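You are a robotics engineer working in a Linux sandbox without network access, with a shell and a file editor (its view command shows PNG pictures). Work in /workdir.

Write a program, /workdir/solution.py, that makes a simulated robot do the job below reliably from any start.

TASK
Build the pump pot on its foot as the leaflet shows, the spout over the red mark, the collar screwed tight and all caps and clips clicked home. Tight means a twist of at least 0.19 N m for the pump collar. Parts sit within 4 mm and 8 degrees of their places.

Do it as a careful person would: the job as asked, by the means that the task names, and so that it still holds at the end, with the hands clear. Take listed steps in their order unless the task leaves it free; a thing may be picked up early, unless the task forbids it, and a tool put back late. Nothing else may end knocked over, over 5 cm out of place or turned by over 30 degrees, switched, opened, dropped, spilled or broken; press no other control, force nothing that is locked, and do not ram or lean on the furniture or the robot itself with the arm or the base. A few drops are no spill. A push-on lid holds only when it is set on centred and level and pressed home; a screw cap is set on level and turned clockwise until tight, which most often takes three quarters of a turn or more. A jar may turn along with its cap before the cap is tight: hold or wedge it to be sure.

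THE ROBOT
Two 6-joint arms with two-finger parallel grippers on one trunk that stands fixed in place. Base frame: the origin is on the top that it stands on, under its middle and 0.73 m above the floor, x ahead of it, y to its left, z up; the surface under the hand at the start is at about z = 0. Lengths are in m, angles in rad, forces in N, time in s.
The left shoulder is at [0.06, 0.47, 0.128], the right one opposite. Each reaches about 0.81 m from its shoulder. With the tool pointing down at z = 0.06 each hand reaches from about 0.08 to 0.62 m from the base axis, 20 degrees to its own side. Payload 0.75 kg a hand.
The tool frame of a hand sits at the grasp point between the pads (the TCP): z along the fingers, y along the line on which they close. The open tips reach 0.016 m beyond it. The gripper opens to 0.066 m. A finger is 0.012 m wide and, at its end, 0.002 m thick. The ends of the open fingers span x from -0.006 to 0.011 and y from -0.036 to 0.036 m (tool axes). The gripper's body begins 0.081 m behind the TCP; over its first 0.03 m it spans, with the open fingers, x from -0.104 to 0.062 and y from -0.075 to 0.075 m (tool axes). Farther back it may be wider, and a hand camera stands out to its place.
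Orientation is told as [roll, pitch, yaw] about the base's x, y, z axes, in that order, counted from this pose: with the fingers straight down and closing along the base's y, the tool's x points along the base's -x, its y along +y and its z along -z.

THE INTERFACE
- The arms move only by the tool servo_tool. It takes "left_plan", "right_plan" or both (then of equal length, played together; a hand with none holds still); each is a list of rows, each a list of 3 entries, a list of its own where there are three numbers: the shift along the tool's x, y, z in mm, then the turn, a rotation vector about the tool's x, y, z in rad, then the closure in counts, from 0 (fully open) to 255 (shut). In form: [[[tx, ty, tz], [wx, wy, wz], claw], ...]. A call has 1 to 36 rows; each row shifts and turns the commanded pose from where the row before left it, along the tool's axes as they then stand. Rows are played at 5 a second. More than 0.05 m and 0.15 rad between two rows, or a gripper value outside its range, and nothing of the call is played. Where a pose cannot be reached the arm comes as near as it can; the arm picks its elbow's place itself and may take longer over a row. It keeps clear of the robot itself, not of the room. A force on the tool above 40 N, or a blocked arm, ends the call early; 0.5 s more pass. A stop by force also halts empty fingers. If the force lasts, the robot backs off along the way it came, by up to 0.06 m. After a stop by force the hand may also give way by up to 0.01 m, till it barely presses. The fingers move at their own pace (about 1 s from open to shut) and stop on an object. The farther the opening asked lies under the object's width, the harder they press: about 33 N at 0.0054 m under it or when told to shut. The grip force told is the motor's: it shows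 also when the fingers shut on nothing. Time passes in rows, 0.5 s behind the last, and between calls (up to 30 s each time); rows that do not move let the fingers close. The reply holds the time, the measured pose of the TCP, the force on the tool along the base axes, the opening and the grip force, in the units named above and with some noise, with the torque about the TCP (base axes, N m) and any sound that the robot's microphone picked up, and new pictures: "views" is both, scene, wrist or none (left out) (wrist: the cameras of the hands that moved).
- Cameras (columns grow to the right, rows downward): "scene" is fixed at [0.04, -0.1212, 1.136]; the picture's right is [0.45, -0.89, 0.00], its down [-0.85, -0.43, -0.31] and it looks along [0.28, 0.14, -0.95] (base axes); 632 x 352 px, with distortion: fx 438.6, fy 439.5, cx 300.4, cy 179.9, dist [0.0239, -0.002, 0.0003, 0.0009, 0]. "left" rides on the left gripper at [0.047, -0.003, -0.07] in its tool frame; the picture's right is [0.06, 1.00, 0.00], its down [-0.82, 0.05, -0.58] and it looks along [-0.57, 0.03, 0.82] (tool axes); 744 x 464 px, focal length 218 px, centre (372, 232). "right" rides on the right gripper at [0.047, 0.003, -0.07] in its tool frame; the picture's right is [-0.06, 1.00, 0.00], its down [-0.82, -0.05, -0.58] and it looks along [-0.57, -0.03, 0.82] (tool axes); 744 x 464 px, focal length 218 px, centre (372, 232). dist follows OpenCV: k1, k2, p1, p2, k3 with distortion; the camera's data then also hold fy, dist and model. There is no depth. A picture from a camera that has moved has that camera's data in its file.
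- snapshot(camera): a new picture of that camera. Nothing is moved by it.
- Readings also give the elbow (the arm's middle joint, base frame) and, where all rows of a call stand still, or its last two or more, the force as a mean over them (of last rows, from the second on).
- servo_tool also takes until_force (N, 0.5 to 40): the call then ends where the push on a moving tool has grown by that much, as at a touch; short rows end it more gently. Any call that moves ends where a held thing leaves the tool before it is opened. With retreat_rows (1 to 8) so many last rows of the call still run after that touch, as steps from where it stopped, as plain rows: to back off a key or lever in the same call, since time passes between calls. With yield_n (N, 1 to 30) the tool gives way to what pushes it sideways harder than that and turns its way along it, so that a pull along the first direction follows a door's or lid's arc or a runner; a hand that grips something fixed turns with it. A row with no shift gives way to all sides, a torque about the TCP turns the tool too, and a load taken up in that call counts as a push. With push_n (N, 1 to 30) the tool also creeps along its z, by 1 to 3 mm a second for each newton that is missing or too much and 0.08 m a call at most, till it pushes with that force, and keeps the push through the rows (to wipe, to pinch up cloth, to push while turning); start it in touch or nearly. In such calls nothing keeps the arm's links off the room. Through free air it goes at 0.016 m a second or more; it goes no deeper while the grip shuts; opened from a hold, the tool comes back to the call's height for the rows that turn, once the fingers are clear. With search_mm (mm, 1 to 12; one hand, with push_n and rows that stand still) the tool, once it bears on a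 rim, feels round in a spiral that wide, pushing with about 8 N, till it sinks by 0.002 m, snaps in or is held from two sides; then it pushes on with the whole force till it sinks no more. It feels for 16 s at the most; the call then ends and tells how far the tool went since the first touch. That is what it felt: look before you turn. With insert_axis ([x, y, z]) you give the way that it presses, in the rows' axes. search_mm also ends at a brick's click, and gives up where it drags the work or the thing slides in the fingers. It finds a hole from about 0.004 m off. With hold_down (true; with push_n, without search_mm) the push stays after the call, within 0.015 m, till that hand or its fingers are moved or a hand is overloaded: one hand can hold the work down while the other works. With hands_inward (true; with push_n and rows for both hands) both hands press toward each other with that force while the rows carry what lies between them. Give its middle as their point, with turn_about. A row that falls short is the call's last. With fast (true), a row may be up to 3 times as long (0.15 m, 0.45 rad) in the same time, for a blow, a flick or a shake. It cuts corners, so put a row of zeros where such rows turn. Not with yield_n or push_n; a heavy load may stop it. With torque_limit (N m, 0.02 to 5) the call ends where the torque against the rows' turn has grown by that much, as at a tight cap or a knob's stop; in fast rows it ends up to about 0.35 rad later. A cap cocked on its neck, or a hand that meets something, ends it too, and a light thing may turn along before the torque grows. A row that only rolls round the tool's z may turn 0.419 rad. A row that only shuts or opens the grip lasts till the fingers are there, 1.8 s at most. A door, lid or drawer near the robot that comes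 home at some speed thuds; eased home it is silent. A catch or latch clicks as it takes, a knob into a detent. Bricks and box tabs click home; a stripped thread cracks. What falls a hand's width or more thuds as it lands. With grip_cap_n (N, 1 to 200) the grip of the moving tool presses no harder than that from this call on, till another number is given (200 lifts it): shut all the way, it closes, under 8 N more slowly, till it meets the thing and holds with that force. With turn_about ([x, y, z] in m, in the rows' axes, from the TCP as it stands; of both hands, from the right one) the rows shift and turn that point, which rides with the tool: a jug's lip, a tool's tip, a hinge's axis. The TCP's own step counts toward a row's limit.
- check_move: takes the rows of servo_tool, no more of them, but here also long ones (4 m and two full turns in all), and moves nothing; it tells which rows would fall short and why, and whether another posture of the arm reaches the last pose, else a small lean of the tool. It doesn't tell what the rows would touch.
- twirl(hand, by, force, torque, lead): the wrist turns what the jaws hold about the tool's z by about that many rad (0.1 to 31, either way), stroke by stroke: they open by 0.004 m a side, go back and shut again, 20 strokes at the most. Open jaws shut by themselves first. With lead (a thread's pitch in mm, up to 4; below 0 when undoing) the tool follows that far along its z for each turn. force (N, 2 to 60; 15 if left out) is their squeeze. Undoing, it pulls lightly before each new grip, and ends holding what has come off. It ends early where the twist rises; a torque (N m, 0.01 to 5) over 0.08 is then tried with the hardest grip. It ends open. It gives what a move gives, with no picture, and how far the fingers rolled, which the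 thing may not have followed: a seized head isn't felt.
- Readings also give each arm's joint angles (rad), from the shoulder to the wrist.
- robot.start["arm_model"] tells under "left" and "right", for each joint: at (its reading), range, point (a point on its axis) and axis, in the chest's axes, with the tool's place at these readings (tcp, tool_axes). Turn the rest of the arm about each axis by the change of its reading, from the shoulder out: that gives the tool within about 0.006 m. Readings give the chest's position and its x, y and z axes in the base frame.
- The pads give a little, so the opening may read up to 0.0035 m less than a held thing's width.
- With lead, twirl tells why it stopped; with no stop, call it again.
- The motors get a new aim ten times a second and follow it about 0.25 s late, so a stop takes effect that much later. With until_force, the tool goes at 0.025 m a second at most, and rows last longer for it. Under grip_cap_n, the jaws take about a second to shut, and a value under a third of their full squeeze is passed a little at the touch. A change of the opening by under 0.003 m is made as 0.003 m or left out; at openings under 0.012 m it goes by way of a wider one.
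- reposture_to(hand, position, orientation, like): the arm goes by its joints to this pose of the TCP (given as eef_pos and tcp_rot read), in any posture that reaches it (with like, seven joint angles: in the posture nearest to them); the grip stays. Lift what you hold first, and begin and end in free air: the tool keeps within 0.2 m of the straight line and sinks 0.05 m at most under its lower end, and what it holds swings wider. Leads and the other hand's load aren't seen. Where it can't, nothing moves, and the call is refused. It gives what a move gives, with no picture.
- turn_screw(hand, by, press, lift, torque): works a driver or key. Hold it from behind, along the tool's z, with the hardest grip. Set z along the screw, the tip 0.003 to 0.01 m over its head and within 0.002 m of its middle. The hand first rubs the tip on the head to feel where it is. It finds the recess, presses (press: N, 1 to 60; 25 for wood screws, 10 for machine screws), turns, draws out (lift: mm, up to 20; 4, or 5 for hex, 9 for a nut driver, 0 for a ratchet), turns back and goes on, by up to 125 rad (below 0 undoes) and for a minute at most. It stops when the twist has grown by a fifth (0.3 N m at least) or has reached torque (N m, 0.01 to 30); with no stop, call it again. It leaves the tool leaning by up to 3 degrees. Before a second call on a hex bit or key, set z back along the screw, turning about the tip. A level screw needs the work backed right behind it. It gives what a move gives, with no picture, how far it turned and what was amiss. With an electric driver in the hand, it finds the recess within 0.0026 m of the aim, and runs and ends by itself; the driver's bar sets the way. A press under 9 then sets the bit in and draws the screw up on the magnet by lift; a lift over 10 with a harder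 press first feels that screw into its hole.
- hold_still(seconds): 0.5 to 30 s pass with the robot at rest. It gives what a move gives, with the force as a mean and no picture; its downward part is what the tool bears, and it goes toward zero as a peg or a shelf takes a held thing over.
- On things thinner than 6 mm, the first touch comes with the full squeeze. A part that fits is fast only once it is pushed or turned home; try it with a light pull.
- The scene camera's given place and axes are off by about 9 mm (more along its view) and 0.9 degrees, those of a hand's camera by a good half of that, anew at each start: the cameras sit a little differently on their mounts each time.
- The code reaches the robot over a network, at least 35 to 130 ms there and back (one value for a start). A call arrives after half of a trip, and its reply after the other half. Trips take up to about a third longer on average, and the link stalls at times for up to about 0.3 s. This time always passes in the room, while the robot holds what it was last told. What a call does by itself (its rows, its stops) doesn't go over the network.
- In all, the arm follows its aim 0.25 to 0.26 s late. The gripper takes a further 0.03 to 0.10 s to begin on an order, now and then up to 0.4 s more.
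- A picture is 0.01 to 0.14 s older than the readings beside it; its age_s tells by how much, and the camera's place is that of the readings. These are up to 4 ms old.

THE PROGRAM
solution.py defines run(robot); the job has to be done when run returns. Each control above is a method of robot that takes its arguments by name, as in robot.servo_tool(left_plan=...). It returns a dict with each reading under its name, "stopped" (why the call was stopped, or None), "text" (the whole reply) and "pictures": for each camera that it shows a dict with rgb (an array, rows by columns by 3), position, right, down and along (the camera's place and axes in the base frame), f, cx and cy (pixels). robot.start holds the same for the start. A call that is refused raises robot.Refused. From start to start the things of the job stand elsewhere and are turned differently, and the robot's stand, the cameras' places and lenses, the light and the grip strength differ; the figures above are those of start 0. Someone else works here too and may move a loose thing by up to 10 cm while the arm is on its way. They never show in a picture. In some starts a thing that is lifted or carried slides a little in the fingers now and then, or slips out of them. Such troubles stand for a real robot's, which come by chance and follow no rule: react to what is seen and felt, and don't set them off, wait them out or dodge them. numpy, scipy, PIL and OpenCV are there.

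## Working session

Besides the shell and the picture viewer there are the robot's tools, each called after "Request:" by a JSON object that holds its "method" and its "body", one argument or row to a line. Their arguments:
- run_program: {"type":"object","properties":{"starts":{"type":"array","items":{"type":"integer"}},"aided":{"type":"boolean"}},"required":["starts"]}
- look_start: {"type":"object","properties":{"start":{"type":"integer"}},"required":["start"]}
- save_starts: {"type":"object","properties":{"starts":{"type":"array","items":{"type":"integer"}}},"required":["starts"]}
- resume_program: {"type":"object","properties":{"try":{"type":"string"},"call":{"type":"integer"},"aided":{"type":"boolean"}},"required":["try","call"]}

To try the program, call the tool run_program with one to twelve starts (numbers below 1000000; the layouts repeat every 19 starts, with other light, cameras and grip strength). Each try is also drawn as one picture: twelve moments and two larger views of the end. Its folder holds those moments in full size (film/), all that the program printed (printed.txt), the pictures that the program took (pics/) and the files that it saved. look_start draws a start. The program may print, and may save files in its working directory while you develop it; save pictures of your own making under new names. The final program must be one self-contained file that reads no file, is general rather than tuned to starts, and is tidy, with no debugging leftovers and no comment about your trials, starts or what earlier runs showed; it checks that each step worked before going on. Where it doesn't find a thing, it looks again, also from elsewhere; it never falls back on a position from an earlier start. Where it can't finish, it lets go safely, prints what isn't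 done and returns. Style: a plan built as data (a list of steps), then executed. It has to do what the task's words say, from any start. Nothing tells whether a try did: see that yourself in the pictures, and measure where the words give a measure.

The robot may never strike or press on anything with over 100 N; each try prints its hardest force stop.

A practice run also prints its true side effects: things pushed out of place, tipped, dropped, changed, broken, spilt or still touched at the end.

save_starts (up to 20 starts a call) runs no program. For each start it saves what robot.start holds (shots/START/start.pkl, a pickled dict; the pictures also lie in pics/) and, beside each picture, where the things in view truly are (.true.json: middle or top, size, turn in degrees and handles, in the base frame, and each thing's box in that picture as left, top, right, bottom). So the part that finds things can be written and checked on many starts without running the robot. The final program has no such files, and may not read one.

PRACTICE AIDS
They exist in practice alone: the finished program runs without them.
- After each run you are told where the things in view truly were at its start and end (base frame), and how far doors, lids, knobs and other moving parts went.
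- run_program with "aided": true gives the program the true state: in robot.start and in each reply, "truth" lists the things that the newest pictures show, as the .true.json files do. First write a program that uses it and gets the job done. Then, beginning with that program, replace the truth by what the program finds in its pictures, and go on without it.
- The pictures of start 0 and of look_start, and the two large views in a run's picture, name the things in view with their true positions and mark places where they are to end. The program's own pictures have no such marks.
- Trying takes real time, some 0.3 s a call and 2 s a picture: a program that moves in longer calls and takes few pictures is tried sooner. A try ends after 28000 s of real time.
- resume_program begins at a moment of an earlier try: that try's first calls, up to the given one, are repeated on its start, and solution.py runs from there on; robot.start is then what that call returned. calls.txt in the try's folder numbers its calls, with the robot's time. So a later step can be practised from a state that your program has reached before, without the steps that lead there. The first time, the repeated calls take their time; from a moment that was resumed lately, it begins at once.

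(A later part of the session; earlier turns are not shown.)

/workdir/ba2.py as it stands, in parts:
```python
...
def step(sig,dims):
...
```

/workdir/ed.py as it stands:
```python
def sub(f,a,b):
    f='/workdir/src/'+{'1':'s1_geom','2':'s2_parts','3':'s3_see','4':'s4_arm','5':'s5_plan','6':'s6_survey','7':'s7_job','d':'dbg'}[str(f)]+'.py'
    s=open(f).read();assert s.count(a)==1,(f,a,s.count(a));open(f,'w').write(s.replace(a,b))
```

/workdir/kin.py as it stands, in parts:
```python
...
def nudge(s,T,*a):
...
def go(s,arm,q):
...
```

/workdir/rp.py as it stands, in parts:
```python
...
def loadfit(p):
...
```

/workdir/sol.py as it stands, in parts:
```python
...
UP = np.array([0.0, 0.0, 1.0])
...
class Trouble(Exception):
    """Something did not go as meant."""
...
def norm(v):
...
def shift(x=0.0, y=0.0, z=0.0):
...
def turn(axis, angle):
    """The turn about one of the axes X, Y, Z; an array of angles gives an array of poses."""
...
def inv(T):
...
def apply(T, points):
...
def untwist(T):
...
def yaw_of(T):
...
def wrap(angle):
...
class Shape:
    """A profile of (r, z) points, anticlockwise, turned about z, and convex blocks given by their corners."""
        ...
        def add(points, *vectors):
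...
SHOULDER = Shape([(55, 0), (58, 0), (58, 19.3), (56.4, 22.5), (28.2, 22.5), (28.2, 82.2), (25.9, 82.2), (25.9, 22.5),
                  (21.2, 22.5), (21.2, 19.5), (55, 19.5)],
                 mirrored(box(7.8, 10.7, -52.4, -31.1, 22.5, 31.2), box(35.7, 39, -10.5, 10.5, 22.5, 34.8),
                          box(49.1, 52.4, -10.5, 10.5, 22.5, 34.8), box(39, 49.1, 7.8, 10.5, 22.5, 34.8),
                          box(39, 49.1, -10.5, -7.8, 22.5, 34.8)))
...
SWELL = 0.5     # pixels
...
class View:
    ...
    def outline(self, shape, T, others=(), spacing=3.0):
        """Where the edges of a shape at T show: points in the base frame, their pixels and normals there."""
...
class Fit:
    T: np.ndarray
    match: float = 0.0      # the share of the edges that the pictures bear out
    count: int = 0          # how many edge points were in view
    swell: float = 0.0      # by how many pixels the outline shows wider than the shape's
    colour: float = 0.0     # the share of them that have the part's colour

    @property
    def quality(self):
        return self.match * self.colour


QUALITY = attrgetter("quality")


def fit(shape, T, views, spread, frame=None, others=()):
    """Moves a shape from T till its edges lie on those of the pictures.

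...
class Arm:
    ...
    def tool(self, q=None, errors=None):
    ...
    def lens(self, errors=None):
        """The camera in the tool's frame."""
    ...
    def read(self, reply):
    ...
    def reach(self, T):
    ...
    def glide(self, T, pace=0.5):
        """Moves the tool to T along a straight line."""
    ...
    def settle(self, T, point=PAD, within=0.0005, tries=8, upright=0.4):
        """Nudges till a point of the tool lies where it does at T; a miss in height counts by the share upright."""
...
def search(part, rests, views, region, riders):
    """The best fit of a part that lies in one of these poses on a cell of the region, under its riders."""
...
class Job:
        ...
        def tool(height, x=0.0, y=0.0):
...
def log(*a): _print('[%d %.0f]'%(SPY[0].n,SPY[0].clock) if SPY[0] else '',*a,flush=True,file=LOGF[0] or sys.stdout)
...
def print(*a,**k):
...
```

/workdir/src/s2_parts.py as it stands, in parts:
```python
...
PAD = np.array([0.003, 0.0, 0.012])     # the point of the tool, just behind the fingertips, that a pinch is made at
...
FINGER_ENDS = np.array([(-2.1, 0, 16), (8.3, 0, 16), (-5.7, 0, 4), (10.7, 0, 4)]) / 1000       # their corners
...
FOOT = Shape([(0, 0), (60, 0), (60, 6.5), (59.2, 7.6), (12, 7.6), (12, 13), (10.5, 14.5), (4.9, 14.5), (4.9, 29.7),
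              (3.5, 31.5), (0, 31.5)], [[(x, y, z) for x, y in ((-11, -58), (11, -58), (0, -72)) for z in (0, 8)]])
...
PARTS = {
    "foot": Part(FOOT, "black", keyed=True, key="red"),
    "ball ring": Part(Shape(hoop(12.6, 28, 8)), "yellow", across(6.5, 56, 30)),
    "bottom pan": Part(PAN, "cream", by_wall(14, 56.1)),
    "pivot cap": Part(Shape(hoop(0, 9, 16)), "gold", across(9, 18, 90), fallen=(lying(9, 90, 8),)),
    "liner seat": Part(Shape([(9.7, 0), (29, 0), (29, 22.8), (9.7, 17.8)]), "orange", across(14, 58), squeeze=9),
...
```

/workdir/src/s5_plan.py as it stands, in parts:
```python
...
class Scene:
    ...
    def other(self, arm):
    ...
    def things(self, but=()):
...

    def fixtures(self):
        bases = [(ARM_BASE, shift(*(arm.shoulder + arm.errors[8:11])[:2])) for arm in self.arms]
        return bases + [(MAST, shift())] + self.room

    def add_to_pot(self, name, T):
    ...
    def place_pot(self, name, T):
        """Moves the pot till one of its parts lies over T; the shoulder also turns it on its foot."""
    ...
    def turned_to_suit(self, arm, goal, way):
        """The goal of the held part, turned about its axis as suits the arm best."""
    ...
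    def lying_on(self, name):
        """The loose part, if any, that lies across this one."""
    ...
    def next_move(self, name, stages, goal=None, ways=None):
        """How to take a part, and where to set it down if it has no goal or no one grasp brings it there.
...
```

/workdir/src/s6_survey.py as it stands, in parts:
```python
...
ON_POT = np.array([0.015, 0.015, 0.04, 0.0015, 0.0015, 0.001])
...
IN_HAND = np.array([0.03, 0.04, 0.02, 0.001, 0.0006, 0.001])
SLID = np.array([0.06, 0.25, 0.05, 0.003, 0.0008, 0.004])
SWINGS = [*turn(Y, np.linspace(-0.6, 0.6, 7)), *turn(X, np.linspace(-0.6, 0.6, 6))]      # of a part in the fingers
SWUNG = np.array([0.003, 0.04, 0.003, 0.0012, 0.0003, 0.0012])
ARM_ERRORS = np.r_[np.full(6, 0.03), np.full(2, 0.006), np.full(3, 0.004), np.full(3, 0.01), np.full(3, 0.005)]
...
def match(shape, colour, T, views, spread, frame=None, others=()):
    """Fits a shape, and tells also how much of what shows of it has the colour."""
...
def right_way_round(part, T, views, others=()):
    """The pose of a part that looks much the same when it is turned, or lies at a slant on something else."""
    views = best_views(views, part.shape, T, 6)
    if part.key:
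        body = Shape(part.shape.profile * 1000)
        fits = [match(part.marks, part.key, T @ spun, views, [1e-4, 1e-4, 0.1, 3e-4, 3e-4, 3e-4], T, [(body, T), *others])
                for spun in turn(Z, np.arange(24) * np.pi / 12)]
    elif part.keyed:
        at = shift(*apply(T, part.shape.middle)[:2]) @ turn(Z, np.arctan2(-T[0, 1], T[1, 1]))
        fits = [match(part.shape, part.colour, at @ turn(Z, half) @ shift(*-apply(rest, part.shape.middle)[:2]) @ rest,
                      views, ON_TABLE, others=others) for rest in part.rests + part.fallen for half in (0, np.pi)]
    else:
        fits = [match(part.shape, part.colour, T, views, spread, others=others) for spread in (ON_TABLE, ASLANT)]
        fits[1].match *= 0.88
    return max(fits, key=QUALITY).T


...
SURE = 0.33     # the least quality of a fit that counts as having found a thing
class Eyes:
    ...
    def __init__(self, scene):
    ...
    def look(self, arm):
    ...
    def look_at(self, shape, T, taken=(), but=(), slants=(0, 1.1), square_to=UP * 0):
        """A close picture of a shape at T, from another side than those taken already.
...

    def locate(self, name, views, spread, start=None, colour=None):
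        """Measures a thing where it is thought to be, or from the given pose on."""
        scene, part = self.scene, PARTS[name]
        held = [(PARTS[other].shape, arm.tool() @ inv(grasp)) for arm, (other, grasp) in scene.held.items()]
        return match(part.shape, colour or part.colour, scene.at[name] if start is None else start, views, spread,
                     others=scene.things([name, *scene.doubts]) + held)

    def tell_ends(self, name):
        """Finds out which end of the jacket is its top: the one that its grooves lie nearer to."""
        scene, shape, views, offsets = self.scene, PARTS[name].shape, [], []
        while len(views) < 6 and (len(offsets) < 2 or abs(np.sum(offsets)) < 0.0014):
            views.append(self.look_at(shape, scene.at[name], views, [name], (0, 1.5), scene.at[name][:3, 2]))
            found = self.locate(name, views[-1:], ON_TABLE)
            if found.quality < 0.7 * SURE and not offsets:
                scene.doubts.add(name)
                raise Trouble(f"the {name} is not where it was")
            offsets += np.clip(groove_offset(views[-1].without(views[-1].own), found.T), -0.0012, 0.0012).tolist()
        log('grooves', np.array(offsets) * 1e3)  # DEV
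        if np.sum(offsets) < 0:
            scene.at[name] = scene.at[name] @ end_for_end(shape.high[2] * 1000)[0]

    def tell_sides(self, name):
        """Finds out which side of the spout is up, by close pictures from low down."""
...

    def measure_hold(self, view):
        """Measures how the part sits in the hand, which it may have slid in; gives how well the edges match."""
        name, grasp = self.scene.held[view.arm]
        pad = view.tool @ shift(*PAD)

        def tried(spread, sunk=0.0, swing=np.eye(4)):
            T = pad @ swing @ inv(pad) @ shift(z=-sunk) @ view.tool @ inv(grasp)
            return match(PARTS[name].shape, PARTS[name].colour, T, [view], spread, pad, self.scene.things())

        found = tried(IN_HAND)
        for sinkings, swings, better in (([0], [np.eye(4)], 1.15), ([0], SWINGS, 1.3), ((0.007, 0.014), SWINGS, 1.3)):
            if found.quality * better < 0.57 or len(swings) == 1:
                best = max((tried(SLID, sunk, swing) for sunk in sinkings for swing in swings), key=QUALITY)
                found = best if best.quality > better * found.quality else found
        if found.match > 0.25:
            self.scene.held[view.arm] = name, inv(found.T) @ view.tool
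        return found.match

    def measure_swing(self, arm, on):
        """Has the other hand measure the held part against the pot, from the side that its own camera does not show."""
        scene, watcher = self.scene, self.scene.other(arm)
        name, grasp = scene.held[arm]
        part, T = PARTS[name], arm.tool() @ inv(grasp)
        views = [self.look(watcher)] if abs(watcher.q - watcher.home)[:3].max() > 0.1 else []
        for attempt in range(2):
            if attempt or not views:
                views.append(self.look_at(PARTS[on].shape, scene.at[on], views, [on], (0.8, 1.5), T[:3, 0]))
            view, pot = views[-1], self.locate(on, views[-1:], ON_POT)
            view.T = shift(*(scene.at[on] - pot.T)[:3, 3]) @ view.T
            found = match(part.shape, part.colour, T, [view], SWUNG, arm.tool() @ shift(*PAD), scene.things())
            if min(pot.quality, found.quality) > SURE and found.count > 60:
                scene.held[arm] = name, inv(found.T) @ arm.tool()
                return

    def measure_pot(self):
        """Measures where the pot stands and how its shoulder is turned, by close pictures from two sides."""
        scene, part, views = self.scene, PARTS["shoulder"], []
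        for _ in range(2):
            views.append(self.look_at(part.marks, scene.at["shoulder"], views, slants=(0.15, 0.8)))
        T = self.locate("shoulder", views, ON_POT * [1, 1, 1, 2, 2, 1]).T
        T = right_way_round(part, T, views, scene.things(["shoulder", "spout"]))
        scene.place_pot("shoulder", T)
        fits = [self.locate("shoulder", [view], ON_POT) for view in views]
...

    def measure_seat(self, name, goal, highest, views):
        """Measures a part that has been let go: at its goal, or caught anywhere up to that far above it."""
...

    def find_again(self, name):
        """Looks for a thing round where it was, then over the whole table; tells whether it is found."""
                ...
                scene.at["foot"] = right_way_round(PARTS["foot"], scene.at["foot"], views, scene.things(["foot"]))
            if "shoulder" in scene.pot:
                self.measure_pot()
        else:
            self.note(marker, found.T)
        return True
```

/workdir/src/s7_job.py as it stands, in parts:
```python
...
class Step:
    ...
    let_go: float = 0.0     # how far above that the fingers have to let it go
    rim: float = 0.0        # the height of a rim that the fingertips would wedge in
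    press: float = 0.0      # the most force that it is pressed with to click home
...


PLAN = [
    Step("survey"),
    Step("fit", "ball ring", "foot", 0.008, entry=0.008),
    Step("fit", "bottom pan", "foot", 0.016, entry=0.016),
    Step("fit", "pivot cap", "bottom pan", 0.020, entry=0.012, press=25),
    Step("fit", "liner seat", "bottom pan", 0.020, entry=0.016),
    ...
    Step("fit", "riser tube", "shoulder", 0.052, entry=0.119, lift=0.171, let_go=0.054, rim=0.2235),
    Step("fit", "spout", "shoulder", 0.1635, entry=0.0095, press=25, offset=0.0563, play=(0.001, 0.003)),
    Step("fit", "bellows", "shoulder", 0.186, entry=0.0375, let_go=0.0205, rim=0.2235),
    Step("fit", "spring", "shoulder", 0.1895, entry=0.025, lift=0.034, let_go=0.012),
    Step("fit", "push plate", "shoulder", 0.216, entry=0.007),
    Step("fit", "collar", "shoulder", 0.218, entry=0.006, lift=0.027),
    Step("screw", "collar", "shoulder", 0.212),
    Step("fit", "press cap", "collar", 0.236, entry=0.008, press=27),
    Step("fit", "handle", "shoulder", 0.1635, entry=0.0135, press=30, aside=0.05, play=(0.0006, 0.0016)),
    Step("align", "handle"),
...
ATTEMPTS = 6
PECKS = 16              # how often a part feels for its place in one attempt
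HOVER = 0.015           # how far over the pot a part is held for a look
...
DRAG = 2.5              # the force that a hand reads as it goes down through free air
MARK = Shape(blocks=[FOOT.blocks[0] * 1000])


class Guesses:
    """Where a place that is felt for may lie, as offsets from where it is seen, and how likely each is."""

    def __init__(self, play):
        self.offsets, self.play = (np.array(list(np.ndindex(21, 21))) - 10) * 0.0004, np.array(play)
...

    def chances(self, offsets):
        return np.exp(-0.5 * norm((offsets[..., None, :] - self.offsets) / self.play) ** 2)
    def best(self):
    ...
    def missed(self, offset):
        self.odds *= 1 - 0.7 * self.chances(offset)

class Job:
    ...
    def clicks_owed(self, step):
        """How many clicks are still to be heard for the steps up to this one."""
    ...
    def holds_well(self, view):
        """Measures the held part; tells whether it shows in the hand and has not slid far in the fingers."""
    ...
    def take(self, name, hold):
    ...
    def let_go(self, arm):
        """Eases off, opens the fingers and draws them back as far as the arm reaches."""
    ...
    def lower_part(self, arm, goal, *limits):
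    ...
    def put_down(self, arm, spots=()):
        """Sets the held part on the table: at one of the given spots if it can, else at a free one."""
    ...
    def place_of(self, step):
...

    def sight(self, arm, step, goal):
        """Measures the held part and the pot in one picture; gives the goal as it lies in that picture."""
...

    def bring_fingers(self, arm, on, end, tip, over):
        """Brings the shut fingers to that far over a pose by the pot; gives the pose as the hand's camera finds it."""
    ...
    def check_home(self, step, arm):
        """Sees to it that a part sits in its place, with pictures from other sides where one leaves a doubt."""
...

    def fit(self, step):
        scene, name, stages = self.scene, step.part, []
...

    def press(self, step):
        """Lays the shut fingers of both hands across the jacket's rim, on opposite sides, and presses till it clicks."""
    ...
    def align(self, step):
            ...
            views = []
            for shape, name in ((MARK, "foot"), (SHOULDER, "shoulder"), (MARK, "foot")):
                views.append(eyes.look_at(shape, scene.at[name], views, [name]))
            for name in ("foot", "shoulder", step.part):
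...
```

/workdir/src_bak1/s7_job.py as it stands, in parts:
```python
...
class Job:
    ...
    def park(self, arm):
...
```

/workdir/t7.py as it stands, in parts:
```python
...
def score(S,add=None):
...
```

```bash
cd /workdir; cat > e2.py <<'E'
from ed import sub
s=open('src/s6_survey.py').read()
a=s.index('    def measure_hold(');b=s.index('    def measure_pot(')
s=s[:a]+'''    def measure_hold(self, view):
        """Measures how the part sits in the hand, which it may have slid in; gives how well the edges match."""
        name, grasp = self.scene.held[view.arm]
        part, pad, T = PARTS[name], view.tool @ shift(*PAD), view.tool @ inv(grasp)

        def tried(spread, sunk=0.0, swing=np.eye(4)):
            found = match(part.shape, part.colour, pad @ swing @ inv(pad) @ shift(z=-sunk) @ T, [view], spread, pad,
                          self.scene.things())
            move = untwist(inv(pad) @ found.T @ inv(T) @ pad)
            found.doubt = 1 + 0.1 * (spread is SLID) + 0.7 * norm(move[:3]) + 8 * norm(move[3:]) + 40 / (found.count + 1)
            return found

        fits = [tried(IN_HAND * [1, 0.1, 1, 0.3, 1, 0.3])] if part.edgewise else [tried(IN_HAND), tried(SLID)]
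        if max(fits, key=WORTH).match < 0.52 and not part.edgewise:
            fits += [tried(SLID, sunk, swing) for sunk in (0, 0.007, 0.014) for swing in SWINGS]
        found = max(fits, key=WORTH)
        if found.match > 0.25:
            self.scene.held[view.arm] = name, inv(found.T) @ view.tool
        return found.match

    def watch(self, arm, on):
        """Has the other hand measure the held part against the pot, from the side that its own camera does not show.

        It tells whether that has worked.
        """
        scene, watcher = self.scene, self.scene.other(arm)
        name, grasp = scene.held[arm]
        part, T, pad = PARTS[name], arm.tool() @ inv(grasp), arm.tool() @ shift(*PAD)
        views = [self.look(watcher)] if abs(watcher.q - watcher.home)[:3].max() > 0.1 else []
        for attempt in range(2):
            if attempt or not views:
                with suppress(NoWay):
                    views.append(self.look_at(PARTS[on].shape, scene.at[on], views, [on], (0.8, 1.5),
                                              np.cross(pad[:3, 1], UP)))
            if len(views) <= attempt:
                break
            view, pot = views[-1], self.locate(on, views[-1:], ON_POT)
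            view.T = shift(*(scene.at[on] - pot.T)[:3, 3]) @ view.T
            found = max((match(part.shape, part.colour, pad @ turn(Y, swing) @ inv(pad) @ T, [view], SWUNG, pad,
                               scene.things()) for swing in ((0, -0.1, 0.1, -0.2, 0.2) if part.edgewise else (0,))), key=QUALITY)
            if min(pot.quality / 0.8, found.quality) > SURE and found.count > 60:
                scene.held[arm] = name, inv(found.T) @ arm.tool()
                return True
        return False

'''+s[b:]
s=s.replace('SWUNG = np.array([0.003, 0.04, 0.003, 0.0012, 0.0003, 0.0012])','SWUNG = np.array([0.003, 0.04, 0.003, 0.0018, 0.0003, 0.0018])')
open('src/s6_survey.py','w').write(s)
sub(3,'''    colour: float = 0.0     # the share of them that have the part's colour
''','''    colour: float = 0.0     # the share of them that have the part's colour
    doubt: float = 1.0      # how much better than a likely pose this one has to fit
''')
sub(3,'''        return self.match * self.colour


QUALITY = attrgetter("quality")''','''        return self.match * self.colour

    @property
    def worth(self):
        return self.quality / self.doubt


QUALITY, WORTH = attrgetter("quality"), attrgetter("worth")''')
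sub(6,'''        fits[1].match *= 0.88
    return max(fits, key=QUALITY).T''','''        fits[1].doubt = 1.14
    return max(fits, key=WORTH).T''')
E
python e2.py; grep -n "swell" src/s[3-7]*.py | head -20
```

```text
src/s3_see.py:145:    swell: float = 0.0      # by how many pixels the outline shows wider than the shape's
src/s3_see.py:166:    swell a little, as blur makes it, so that the size that a thing shows in does not count for too much.
src/s3_see.py:171:        moved, swell = frame @ twist((state * spread)[:6]), state[6] * SWELL
src/s3_see.py:174:        seen = [(view, points, uv + swell * rim[:, None] * normals, normals, rim)
```

```bash
cd /workdir; python - <<'E'
from ed import sub
sub(3,'''    swell: float = 0.0      # by how many pixels the outline shows wider than the shape's
''','')
sub(3,'''weight[score.argmax()].mean(), len(J),
                     state[6] * SWELL)''','''weight[score.argmax()].mean(), len(J))''')
E
cat src/s[0-9]*.py src/dbg.py > sol.py; cat > t45.py <<'E'
from rp import *
import re,sys
M=PARTS['shoulder'].marks
for d in sorted(glob.glob('runs/03[69]_start*')):
    L=open(d+'/log.txt').read()
    for part in ('spout','handle'):
        m=re.search(r'\[(\d+) \d+\] ===== \d+ fit '+part,L)
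        if not m: continue
        a=int(m[1]);m=re.search(r'\[(\d+) \d+\] =====',L[m.end():]);b=int(m[1]) if m else 9999
        out=[]
        for f in sorted(glob.glob(d+'/fits/*shoulder.pkl')):
            if a<int(f.split('/')[-1][:4])<=b and len(out)<9:
                n,T,vs,spread,frame,others,R,t=loadfit(f)
                k=len(vs[0].outline(M,R,others+[(SHOULDER,R)])[0]);own=any(s is PARTS[part].shape for s,_ in others) and norm(vs[0].tool[:3,3]-[a_ for s,a_ in others if s is PARTS[part].shape][0][:3,3])<(.05 if part=='spout' else .135) and vs[0].width<.02
                out.append('%s%d:%.1f'%('o' if own else 'W',k,np.degrees(wrap(yaw_of(R)-np.radians(t['yaw']+(0 if abs(wrap(yaw_of(R)-np.radians(t['yaw'])))<.7 else 90))))) if t else '?')
        print(d[5:8],d[14:],part,' '.join(out))
E
OMP_NUM_THREADS=1 timeout 200 python t45.py
```

```text
036 20 spout o228:0.1
036 20 handle o0:0.7 o10:1.0 W198:1.6
036 27 spout o129:0.9 o104:-0.0
036 27 handle o0:3.9 W0:3.9 W144:1.9 W0:1.9 W144:1.4 W144:0.9 W144:2.2 W0:1.9 W144:-0.1
036 31 spout o61:-0.1
036 31 handle o1:1.5 o0:1.5 W140:0.4 o3:1.5 W140:0.6 W140:1.0 W144:1.3 o3:1.5 W140:0.4
036 32 spout o85:-42.7
036 33 spout o30:-0.7 o24:-0.4 o25:0.2 o27:-0.1 o22:-2.4 o14:-3.2 o27:-6.0
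036 37 spout o264:-0.8
036 37 handle o0:-1.4 o5:-2.8 W183:-0.6 o6:-1.6 W181:-0.5
036 38 spout o20:0.5
036 38 handle o0:4.8 o0:4.8 W148:2.6 o0:4.8 W142:2.8 W140:2.9 W140:2.9 o0:4.8 W145:2.8
036 53 spout o51:-0.2 o22:-0.4
036 53 handle o0:3.0 o0:3.1 W144:1.4 o0:3.2 W144:1.6 W144:1.2 W144:1.0 o0:3.1 W144:0.7
039 57 spout o18:0.3
039 57 handle o4:0.3 o24:1.3 W169:1.0
039 59 spout o100:0.2
039 59 handle o44:-0.2 o46:-0.1 W100:-0.7
039 61 spout o18:0.2
039 61 handle o0:0.5 o0:0.5 W140:-0.2 o0:-0.4 W140:-0.6 W140:-1.3 W140:-1.4 o0:-0.5 W140:-0.7
039 62 spout o72:-0.1
039 62 handle o0:1.6
039 63 spout o150:0.4
039 63 handle o2:-0.8 o0:4.1 W176:10.2 o0:11.1 W191:9.8 W174:8.6 W174:9.7 o0:10.1 W182:9.5
039 64 spout o15:7.4 o13:6.6 o0:6.6 o0:6.6 o1:7.0 o0:7.0 o6:7.3 o1:8.3 o0:7.3
039 66 spout o79:0.6 o58:-0.2
039 67 spout o79:-0.1
039 67 handle o5:-3.2 o9:-0.6 W204:-1.2
039 69 spout o29:1.8 o23:0.4
039 69 handle W7:1.2 W17:-0.8 W144:-1.2 W18:0.2 W144:-0.7
039 71 spout o251:0.1
039 71 handle o0:1.1 o0:1.1 W160:1.8
039 74 spout o69:0.3 o37:-0.2 o37:-0.3 o40:0.6 o37:0.1 o35:0.2
```

```bash
cd /workdir; cat > e3.py <<'E'
from ed import sub
def cut(f,a,b,new):
    s=open(f).read();i=s.index(a);j=s.index(b,i);open(f,'w').write(s[:i]+new+s[j:])
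S6,S7='src/s6_survey.py','src/s7_job.py'
sub(5,'''    def fixtures(self):''','''    def in_hands(self):
        return [(PARTS[name].shape, arm.tool() @ inv(grasp)) for arm, (name, grasp) in self.held.items()]

    def fixtures(self):''')
cut(S6,'    def locate(self','    def tell_ends','''    def locate(self, name, views, spread, start=None, colour=None):
        """Measures a thing where it is thought to be, or from the given pose on."""
        scene, part = self.scene, PARTS[name]
        return match(part.shape, colour or part.colour, scene.at[name] if start is None else start, views, spread,
                     others=scene.things([name, *scene.doubts]) + scene.in_hands())

    def locate_pot(self, name, view, known):
        """Measures a part of the pot from a known place on; its turn only if the picture shows what tells it."""
        scene, marks = self.scene, PARTS[name].marks
        T = shift(*(known - scene.at[name])[:2, 3]) @ scene.at[name]
        telling = marks is not None and len(view.outline(marks, T, scene.things() + scene.in_hands())[0]) > 15
        return self.locate(name, [view], ON_POT * [1, 1, 1 if telling else 0.02, 1, 1, 1], T)

''')
sub(6,'''            view, pot = views[-1], self.locate(on, views[-1:], ON_POT)
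            view.T = shift(*(scene.at[on] - pot.T)[:3, 3]) @ view.T
''','''            view, pot = views[-1], self.locate_pot(on, views[-1], scene.at[on])
            onto = shift(*(scene.at[on] - pot.T)[:3, 3])
            view.T = onto @ view.T
''')
sub(6,'''                scene.held[arm] = name, inv(found.T) @ arm.tool()
                return True
        return False
''','''                scene.held[arm] = name, inv(found.T) @ arm.tool()
                return scene.place_pot(on, onto @ pot.T)
''')
sub(6,'''does not show.

        It tells whether that has worked.
        """''','''does not show."""''')
sub(6,'''            if "shoulder" in scene.pot:
                self.measure_pot()
''','''            if "shoulder" in scene.pot:
                self.measure_pot()
            self.check_top(views[:3])
''')
sub(6,'''    def find_again(self, name):''','''    def check_top(self, views):
        """Counts the part that was put on last as loose again if it is gone from its place and lies on the table."""
        scene, name = self.scene, self.scene.pot[-1]
        T = scene.at[name]
        found = self.measure_seat(name, T, 0.0, views)
        if name != "foot" and found.count > 60 and found.quality < 0.5 * SURE:
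            scene.doubts.add(scene.pot.pop())
            with suppress(NoWay):
                if self.find_again(name):
                    return
            scene.doubts.discard(name)
        scene.add_to_pot(name, T)

    def find_again(self, name):''')
# ---- job
sub(7,'''    rim: float = 0.0 ''','''    short: float = 1.0      # the most that it may stop short of that and still be in
    rim: float = 0.0 ''')
sub(7,'''0.218, entry=0.006, lift=0.027)''','''0.218, entry=0.015, lift=0.027, short=0.004)''')
sub(7,'''entry=0.025, lift=0.034, let_go=0.012)''','''entry=0.025, lift=0.034, let_go=0.012, play=(0.0014, 0.0014))''')
sub(7,'''    Step("fit", "spout",''','''    Step("measure", "shoulder"),
    Step("fit", "spout",''')
sub(7,'''    Step("fit", "handle",''','''    Step("measure", "shoulder", "press cap"),
    Step("fit", "handle",''')
sub(7,'''PECKS = 16              # how often a part feels for its place in one attempt''','''PECKS = 7               # how often a part feels for its place in one round''')
sub(7,'''MARK = Shape(blocks=[FOOT.blocks[0] * 1000])
''','')
sub(7,'''            for shape, name in ((MARK, "foot"), (SHOULDER, "shoulder"), (MARK, "foot")):
                views.append(eyes.look_at(shape, scene.at[name], views, [name]))''','''            for name in ("foot", "shoulder", "foot"):
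                views.append(eyes.look_at(PARTS[name].marks, scene.at[name], views, [name]))''')
cut(S7,'    def __init__(self, play):','    def chances','''    def __init__(self, play, heading, spread):
        """The spread says how far it may be off along the heading and across it."""
        self.offsets, self.play = (np.array(list(np.ndindex(25, 25))) - 12) * 0.0005, np.array(play)
        self.odds = (1 + norm(self.offsets @ turn(Z, heading)[:2, :2] / spread) ** 2) ** -3

''')
sub(7,'self.odds *= 1 - 0.7 * self.chances(offset)','self.odds *= 1 - 0.5 * self.chances(offset)')
cut(S7,'    def sight(self','    def bring_fingers','''    def sight(self, arm, step, known):
        """Measures the held part and the pot in one picture."""
        view = self.eyes.look(arm)
        if not self.holds_well(view) and not PARTS[step.part].tippy:
            self.put_down(arm)
            raise Trouble(f"the {step.part} has shifted in the hand")
        found = self.eyes.locate_pot(step.on, view, known)
        if found.quality > 0.5 * SURE and found.count > 30:
            self.scene.place_pot(step.on, found.T)
        elif found.count > 100 * (1 + self.failures):
            raise Trouble("the pot is not where it was")

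    def peck(self, arm, step, goal):
        """Feels for the held part's place at the goal, and presses it home there; tells whether it is in."""
        grasp, entry, owed = self.scene.held[arm][1], step.entry - step.let_go, self.clicks_owed(step)
        arm.settle(shift(z=entry + 0.005) @ goal @ grasp, inv(grasp)[:3, 3], 0.6 * min(step.play), 4)
        lowest = 0.0 if step.let_go else -0.01
        if step.rim:
            lowest = step.rim + 0.003 - apply(goal @ grasp, FINGER_ENDS)[:, 2].min()
        left = self.lower_part(arm, goal, 4, lowest, entry)
        if left > (0.55 * entry if step.press else max(min(entry - 0.004, step.short), lowest + 0.001)):
            return False
        if step.rim and left < lowest - 0.001:
            arm.nudge(shift(z=lowest + 0.001) @ goal @ grasp, 0)
        if step.press:
            for _ in range(3):      # a press on the pot's axis also brings home what lies under the part
                if self.clicks_owed(step) >= (owed if step.offset else min(owed, 1)):
                    self.lower_part(arm, goal, step.press)
            return self.clicks_owed(step) < owed
        if left > 0.004 and not step.let_go:
            self.lower_part(arm, goal, 11, 0.001)
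        return True

    def insert(self, arm, step, way):
        """Carries the held part over the pot and feels it into its place; if that fails, with the other hand watching."""
        scene, entry, top = self.scene, step.entry - step.let_go, way[2]
        known, spun = scene.at[step.on], shift(z=step.let_go)

        def goal(offset=()):
            return self.place_of(step) @ spun @ shift(*offset)

        def tool(height, x=0.0, y=0.0, offset=()):
            return shift(x, y, height) @ goal(offset) @ scene.held[arm][1]

        scene.park(scene.other(arm))
        spun = inv(self.place_of(step)) @ scene.turned_to_suit(arm, goal(), way)
        if norm((arm.tool() - tool(0))[:2, 3]) > 0.02:
            scene.go(arm, arm.reach(tool(top, *way[:2])))
            self.sight(arm, step, known)
            if step.aside:
                self.eyes.watch(arm, step.on)
                scene.park(scene.other(arm))
                arm.glide(tool(top, *way[:2]), 0.3)
            if step.aside or step.lift > step.entry:
                arm.glide(tool(top), 0.3)
                arm.settle(tool(top), inv(scene.held[arm][1])[:3, 3], 0.001, 3)
        doubtful = step.aside or step.lift or self.failures
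        for watched in [True] if step.aside else [False, True]:
            eye = (scene.held[arm][1] @ arm.lens())[:, 3]
            spread = np.array((0.001, 0.002) if watched else (0.0028, 0.0015)) * (1 + self.failures / 4)
            guesses = Guesses(step.play, np.arctan2(eye[1], eye[0]), spread)
            for count in range(PECKS):
                if doubtful:
                    arm.glide(tool(entry + HOVER), 0.3)
                    self.sight(arm, step, known)
                    spun = inv(self.place_of(step)) @ scene.turned_to_suit(arm, goal(), way * UP)
                offset = guesses.best()
                arm.glide(tool(entry + 0.008, offset=offset), 0.25)
                if watched:
                    self.eyes.watch(arm, step.on)
                if self.peck(arm, step, goal(offset)):
                    return
                stop = (inv(goal()) @ arm.tool() @ inv(scene.held[arm][1]))[:3, 3]
                guesses.missed(offset)
                guesses.missed(stop[:2])
                doubtful = count % 3 == 0 or abs(stop[2] - entry) > 0.004
                if count and stop[2] > entry + 0.004:
                    break
        arm.glide(tool(entry + HOVER), 0.3)
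        scene.park(scene.other(arm))
        arm.glide(tool(top), 0.3)
        raise Trouble(f"the {step.part} does not go into its place")

''')
cut(S7,'    def fit(self, step):','    def press(self, step):','''    def measure(self, _):
        self.eyes.measure_pot()

    def fit(self, step):
        scene, name, stages = self.scene, step.part, []
        for before in PLAN[:PLAN.index(step)]:
            if before.action == "fit" and before.part not in scene.pot:
                self.fit(before)
        if PARTS[name].grooved and name in scene.at:
            self.eyes.tell_ends(name)
        for _ in range(7):
            if name in scene.pot:
                return
            goal, stop = shift(z=step.let_go) @ self.place_of(step), None
            ways = {arm: goal[:3, 1] * step.aside * np.sign(apply(inv(goal), arm.shoulder)[1])
                    + UP * (max(step.lift, step.entry) - step.let_go + HOVER) for arm in scene.arms}
            if not scene.held:
                wanted = scene.lying_on(name) or name
                if PARTS[wanted].keyed and not PARTS[wanted].key:
                    self.eyes.tell_sides(wanted)
                if wanted == name:
                    hold, stop = scene.next_move(name, stages, goal, ways)
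                else:
                    hold, stop = scene.next_move(wanted, [])
                self.take(wanted, hold)
            (arm, (wanted, _)), = scene.held.items()
            if wanted == name and stop is None and self.set_on(arm, step, ways[arm]):
                return
            self.put_down(arm, [] if stop is None else [stop])
        raise Trouble(f"no hand can bring the {name} to its place")

''')
sub(7,'''    def bring_fingers(''','''    def set_on(self, arm, step, way):
        """Sets the held part in its place, lets it go and checks it; tells whether the hand had room for that."""
        scene = self.scene
        try:
            self.insert(arm, step, way)
        except NoRoom:
            return False
        except Trouble:
            scene.doubts.add("foot")
            raise
        if step.press:
            del scene.held[arm]
            scene.add_to_pot(step.part, self.place_of(step))
        scene.park(scene.other(arm))
        self.let_go(arm)
        if not step.press:
            self.check_home(step, arm)
        return True

    def bring_fingers(''')
E
python e3.py; grep -n "measure_swing\|MARK" src/*.py kin.py; cat kin.py
```

```text
src/s6_survey.py:255:LANDMARKS = ("neck seal", "liner seat", "trim band", "press cap", "ball ring")
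src/s6_survey.py:256:ROUND = LANDMARKS + ("pivot cap", "foot", "push plate", "bottom pan", "shoulder", "bellows", "collar")
src/s6_survey.py:478:        self.calibrate_by(fingers + sum((rough_sightings(name, bare) for name in LANDMARKS), []), (0.01, 0.003), views)
src/s6_survey.py:480:            self.calibrate_by(fingers + self.sightings(LANDMARKS, views, play), (play / 2, play / 4), views)
kin.py:60:Eyes.measure_swing=swing
from sv import *
import sol,types
ST=dict(t=0,gap=9,turned=0)
def play(s,aims,*a_,**k):
    sc=JOB[0].scene;qs=np.array([a-s.sag-s.way*FRICTION if a is not s.aim else s.q for a in aims])
    ST['t']+=.65+.2*len(aims)
    if len(aims)>8 and ST.get('go'): ST['gap']=min(ST['gap'],sc.clearance(s,qs,sc.load(s)).min())
    if not ST.get('hold'): s.q=qs[-1]
    s.aim=aims[-1];s.width=max(FULL_OPEN*(1-s.claw/255),ST.get('w',{}).get(s,0));return {}
Arm.play=play;Arm.give=lambda *a:0*a[0].q
_jaws=Arm.jaws
def jaws(s,w,*a):
    if ST.get('screw') and w==0: ST['turned']+=1;s.torque=np.array([0,0,0.]);w=.058
    ST['w']={};_jaws(s,w if w>0 else ST.get('tw',.012));ST['t']+=1
Arm.jaws=jaws
_nudge=Arm.nudge
def nudge(s,T,*a):
    _nudge(s,T,*a)
    if ST.get('screw'): s.torque=-s.tool()[:3,2]*(ST['turned']>10)*.7
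Arm.nudge=nudge
_go=Scene.go
def go(s,arm,q):
    ST['go']=1
    try: _go(s,arm,q)
    finally: ST['go']=0
Scene.go=go
Eyes.look=lambda s,arm:types.SimpleNamespace(arm=arm,T=arm.tool()@arm.lens(),tool=arm.tool(),q=arm.q)
Eyes.review=lambda *a:None
def locate(s,name,views,spread,colour=None):
    T=s.scene.at[name]
    if ST.get('align') and name=='shoulder': ST['align']=0;T=T@turn(Z,.1)
    return Fit(T,1,500,0,1)
Eyes.locate=locate;Eyes.measure_hold=lambda s,v:1.
def lower(s,arm,T,*a):
    arm.nudge(T);arm.clicks+=a[1]>=9;ST['t']+=8;return 0
Job.lower=lower
_take=Job.take
def take(s,name,hold):
    ST['tw']=hold.width;_take(s,name,hold);ST['tw']=.012;hold.arm.width=hold.width;ST['w']={hold.arm:hold.width};ST['mv'].append('%s%s %.1f p%.0f'%('' if name==ST['name'] else name+' ',hold.arm.side[0],hold.cost,np.degrees(np.pi-tilt_of(hold.grasp))))
Job.take=take
_bf=Job.bring_fingers
def bf(s,arm,on,end,*a):
    ST['mv'].append('%s lean %.2f q %s'%(arm.side[0],np.pi-tilt_of(end),arm.joints(end).round(1).tolist()));return _bf(s,arm,on,end,*a)
Job.bring_fingers=bf
from t9 import AX
def tell_ends(s,name):
    T=s.scene.at[name];V=[]
    for k in range(2): V.append(s.look_at(PARTS[name].shape,T,V,[name],(0,1.5),T[:3,2]))
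    if not s.__dict__.get('told') and n in AX and np.cos(np.arctan2(T[1,2],T[0,2])-np.radians(AX[n]))<0: s.scene.at[name]=T@end_for_end(130)[0]
    s.told=1
Eyes.tell_ends=tell_ends
def tell_sides(s,name):
    V=[]
    for _ in range(2): V.append(s.look_at(PARTS[name].shape,s.scene.at[name],V,[name],(.5,1.3)))
Eyes.tell_sides=tell_sides
def swing(s,arm,on):
    T=arm.tool()@inv(s.scene.held[arm][1])
    try: v=s.look_at(PARTS[on].shape,s.scene.at[on],[],[on],(.8,1.5),T[:3,0]);d=v.T[:3,3]-apply(s.scene.at[on],UP*.04);ST['mv'].append('watch d%.0f slant %.0f'%(norm(d)*1e3,np.degrees(np.arccos(unit(d)[2]))))
    except NoWay: ST['mv'].append('NO WATCH')
Eyes.measure_swing=swing
sol.log=lambda *a:None
JOB=[0]
for n in map(int,sys.argv[1:]):
    job,V,tr=loadscene(n);JOB[0]=job;ST.update(t=0,turned=0);del V
    for k,step in list(enumerate(PLAN))[1:]:
        ST.update(gap=9,mv=[],name=step.part,screw=step.action=='screw',align=step.action=='align');t0=time.time()
        ok=job.carry_out(step)
        print(n,k,'%-12s'%step.part,'OK ' if ok else 'FAIL','f%d'%job.failures,ST['mv'],'gap %.0f'%(ST['gap']*1e3),'t%.0f'%ST['t'],'cpu %.1f'%(time.time()-t0),flush=True)
        if not ok:
            job.scene.held={};job.scene.at[step.part]=job.place_of(step);job.scene.pot.append(step.part)
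            for a in job.scene.arms: a.q=a.home.copy()
```

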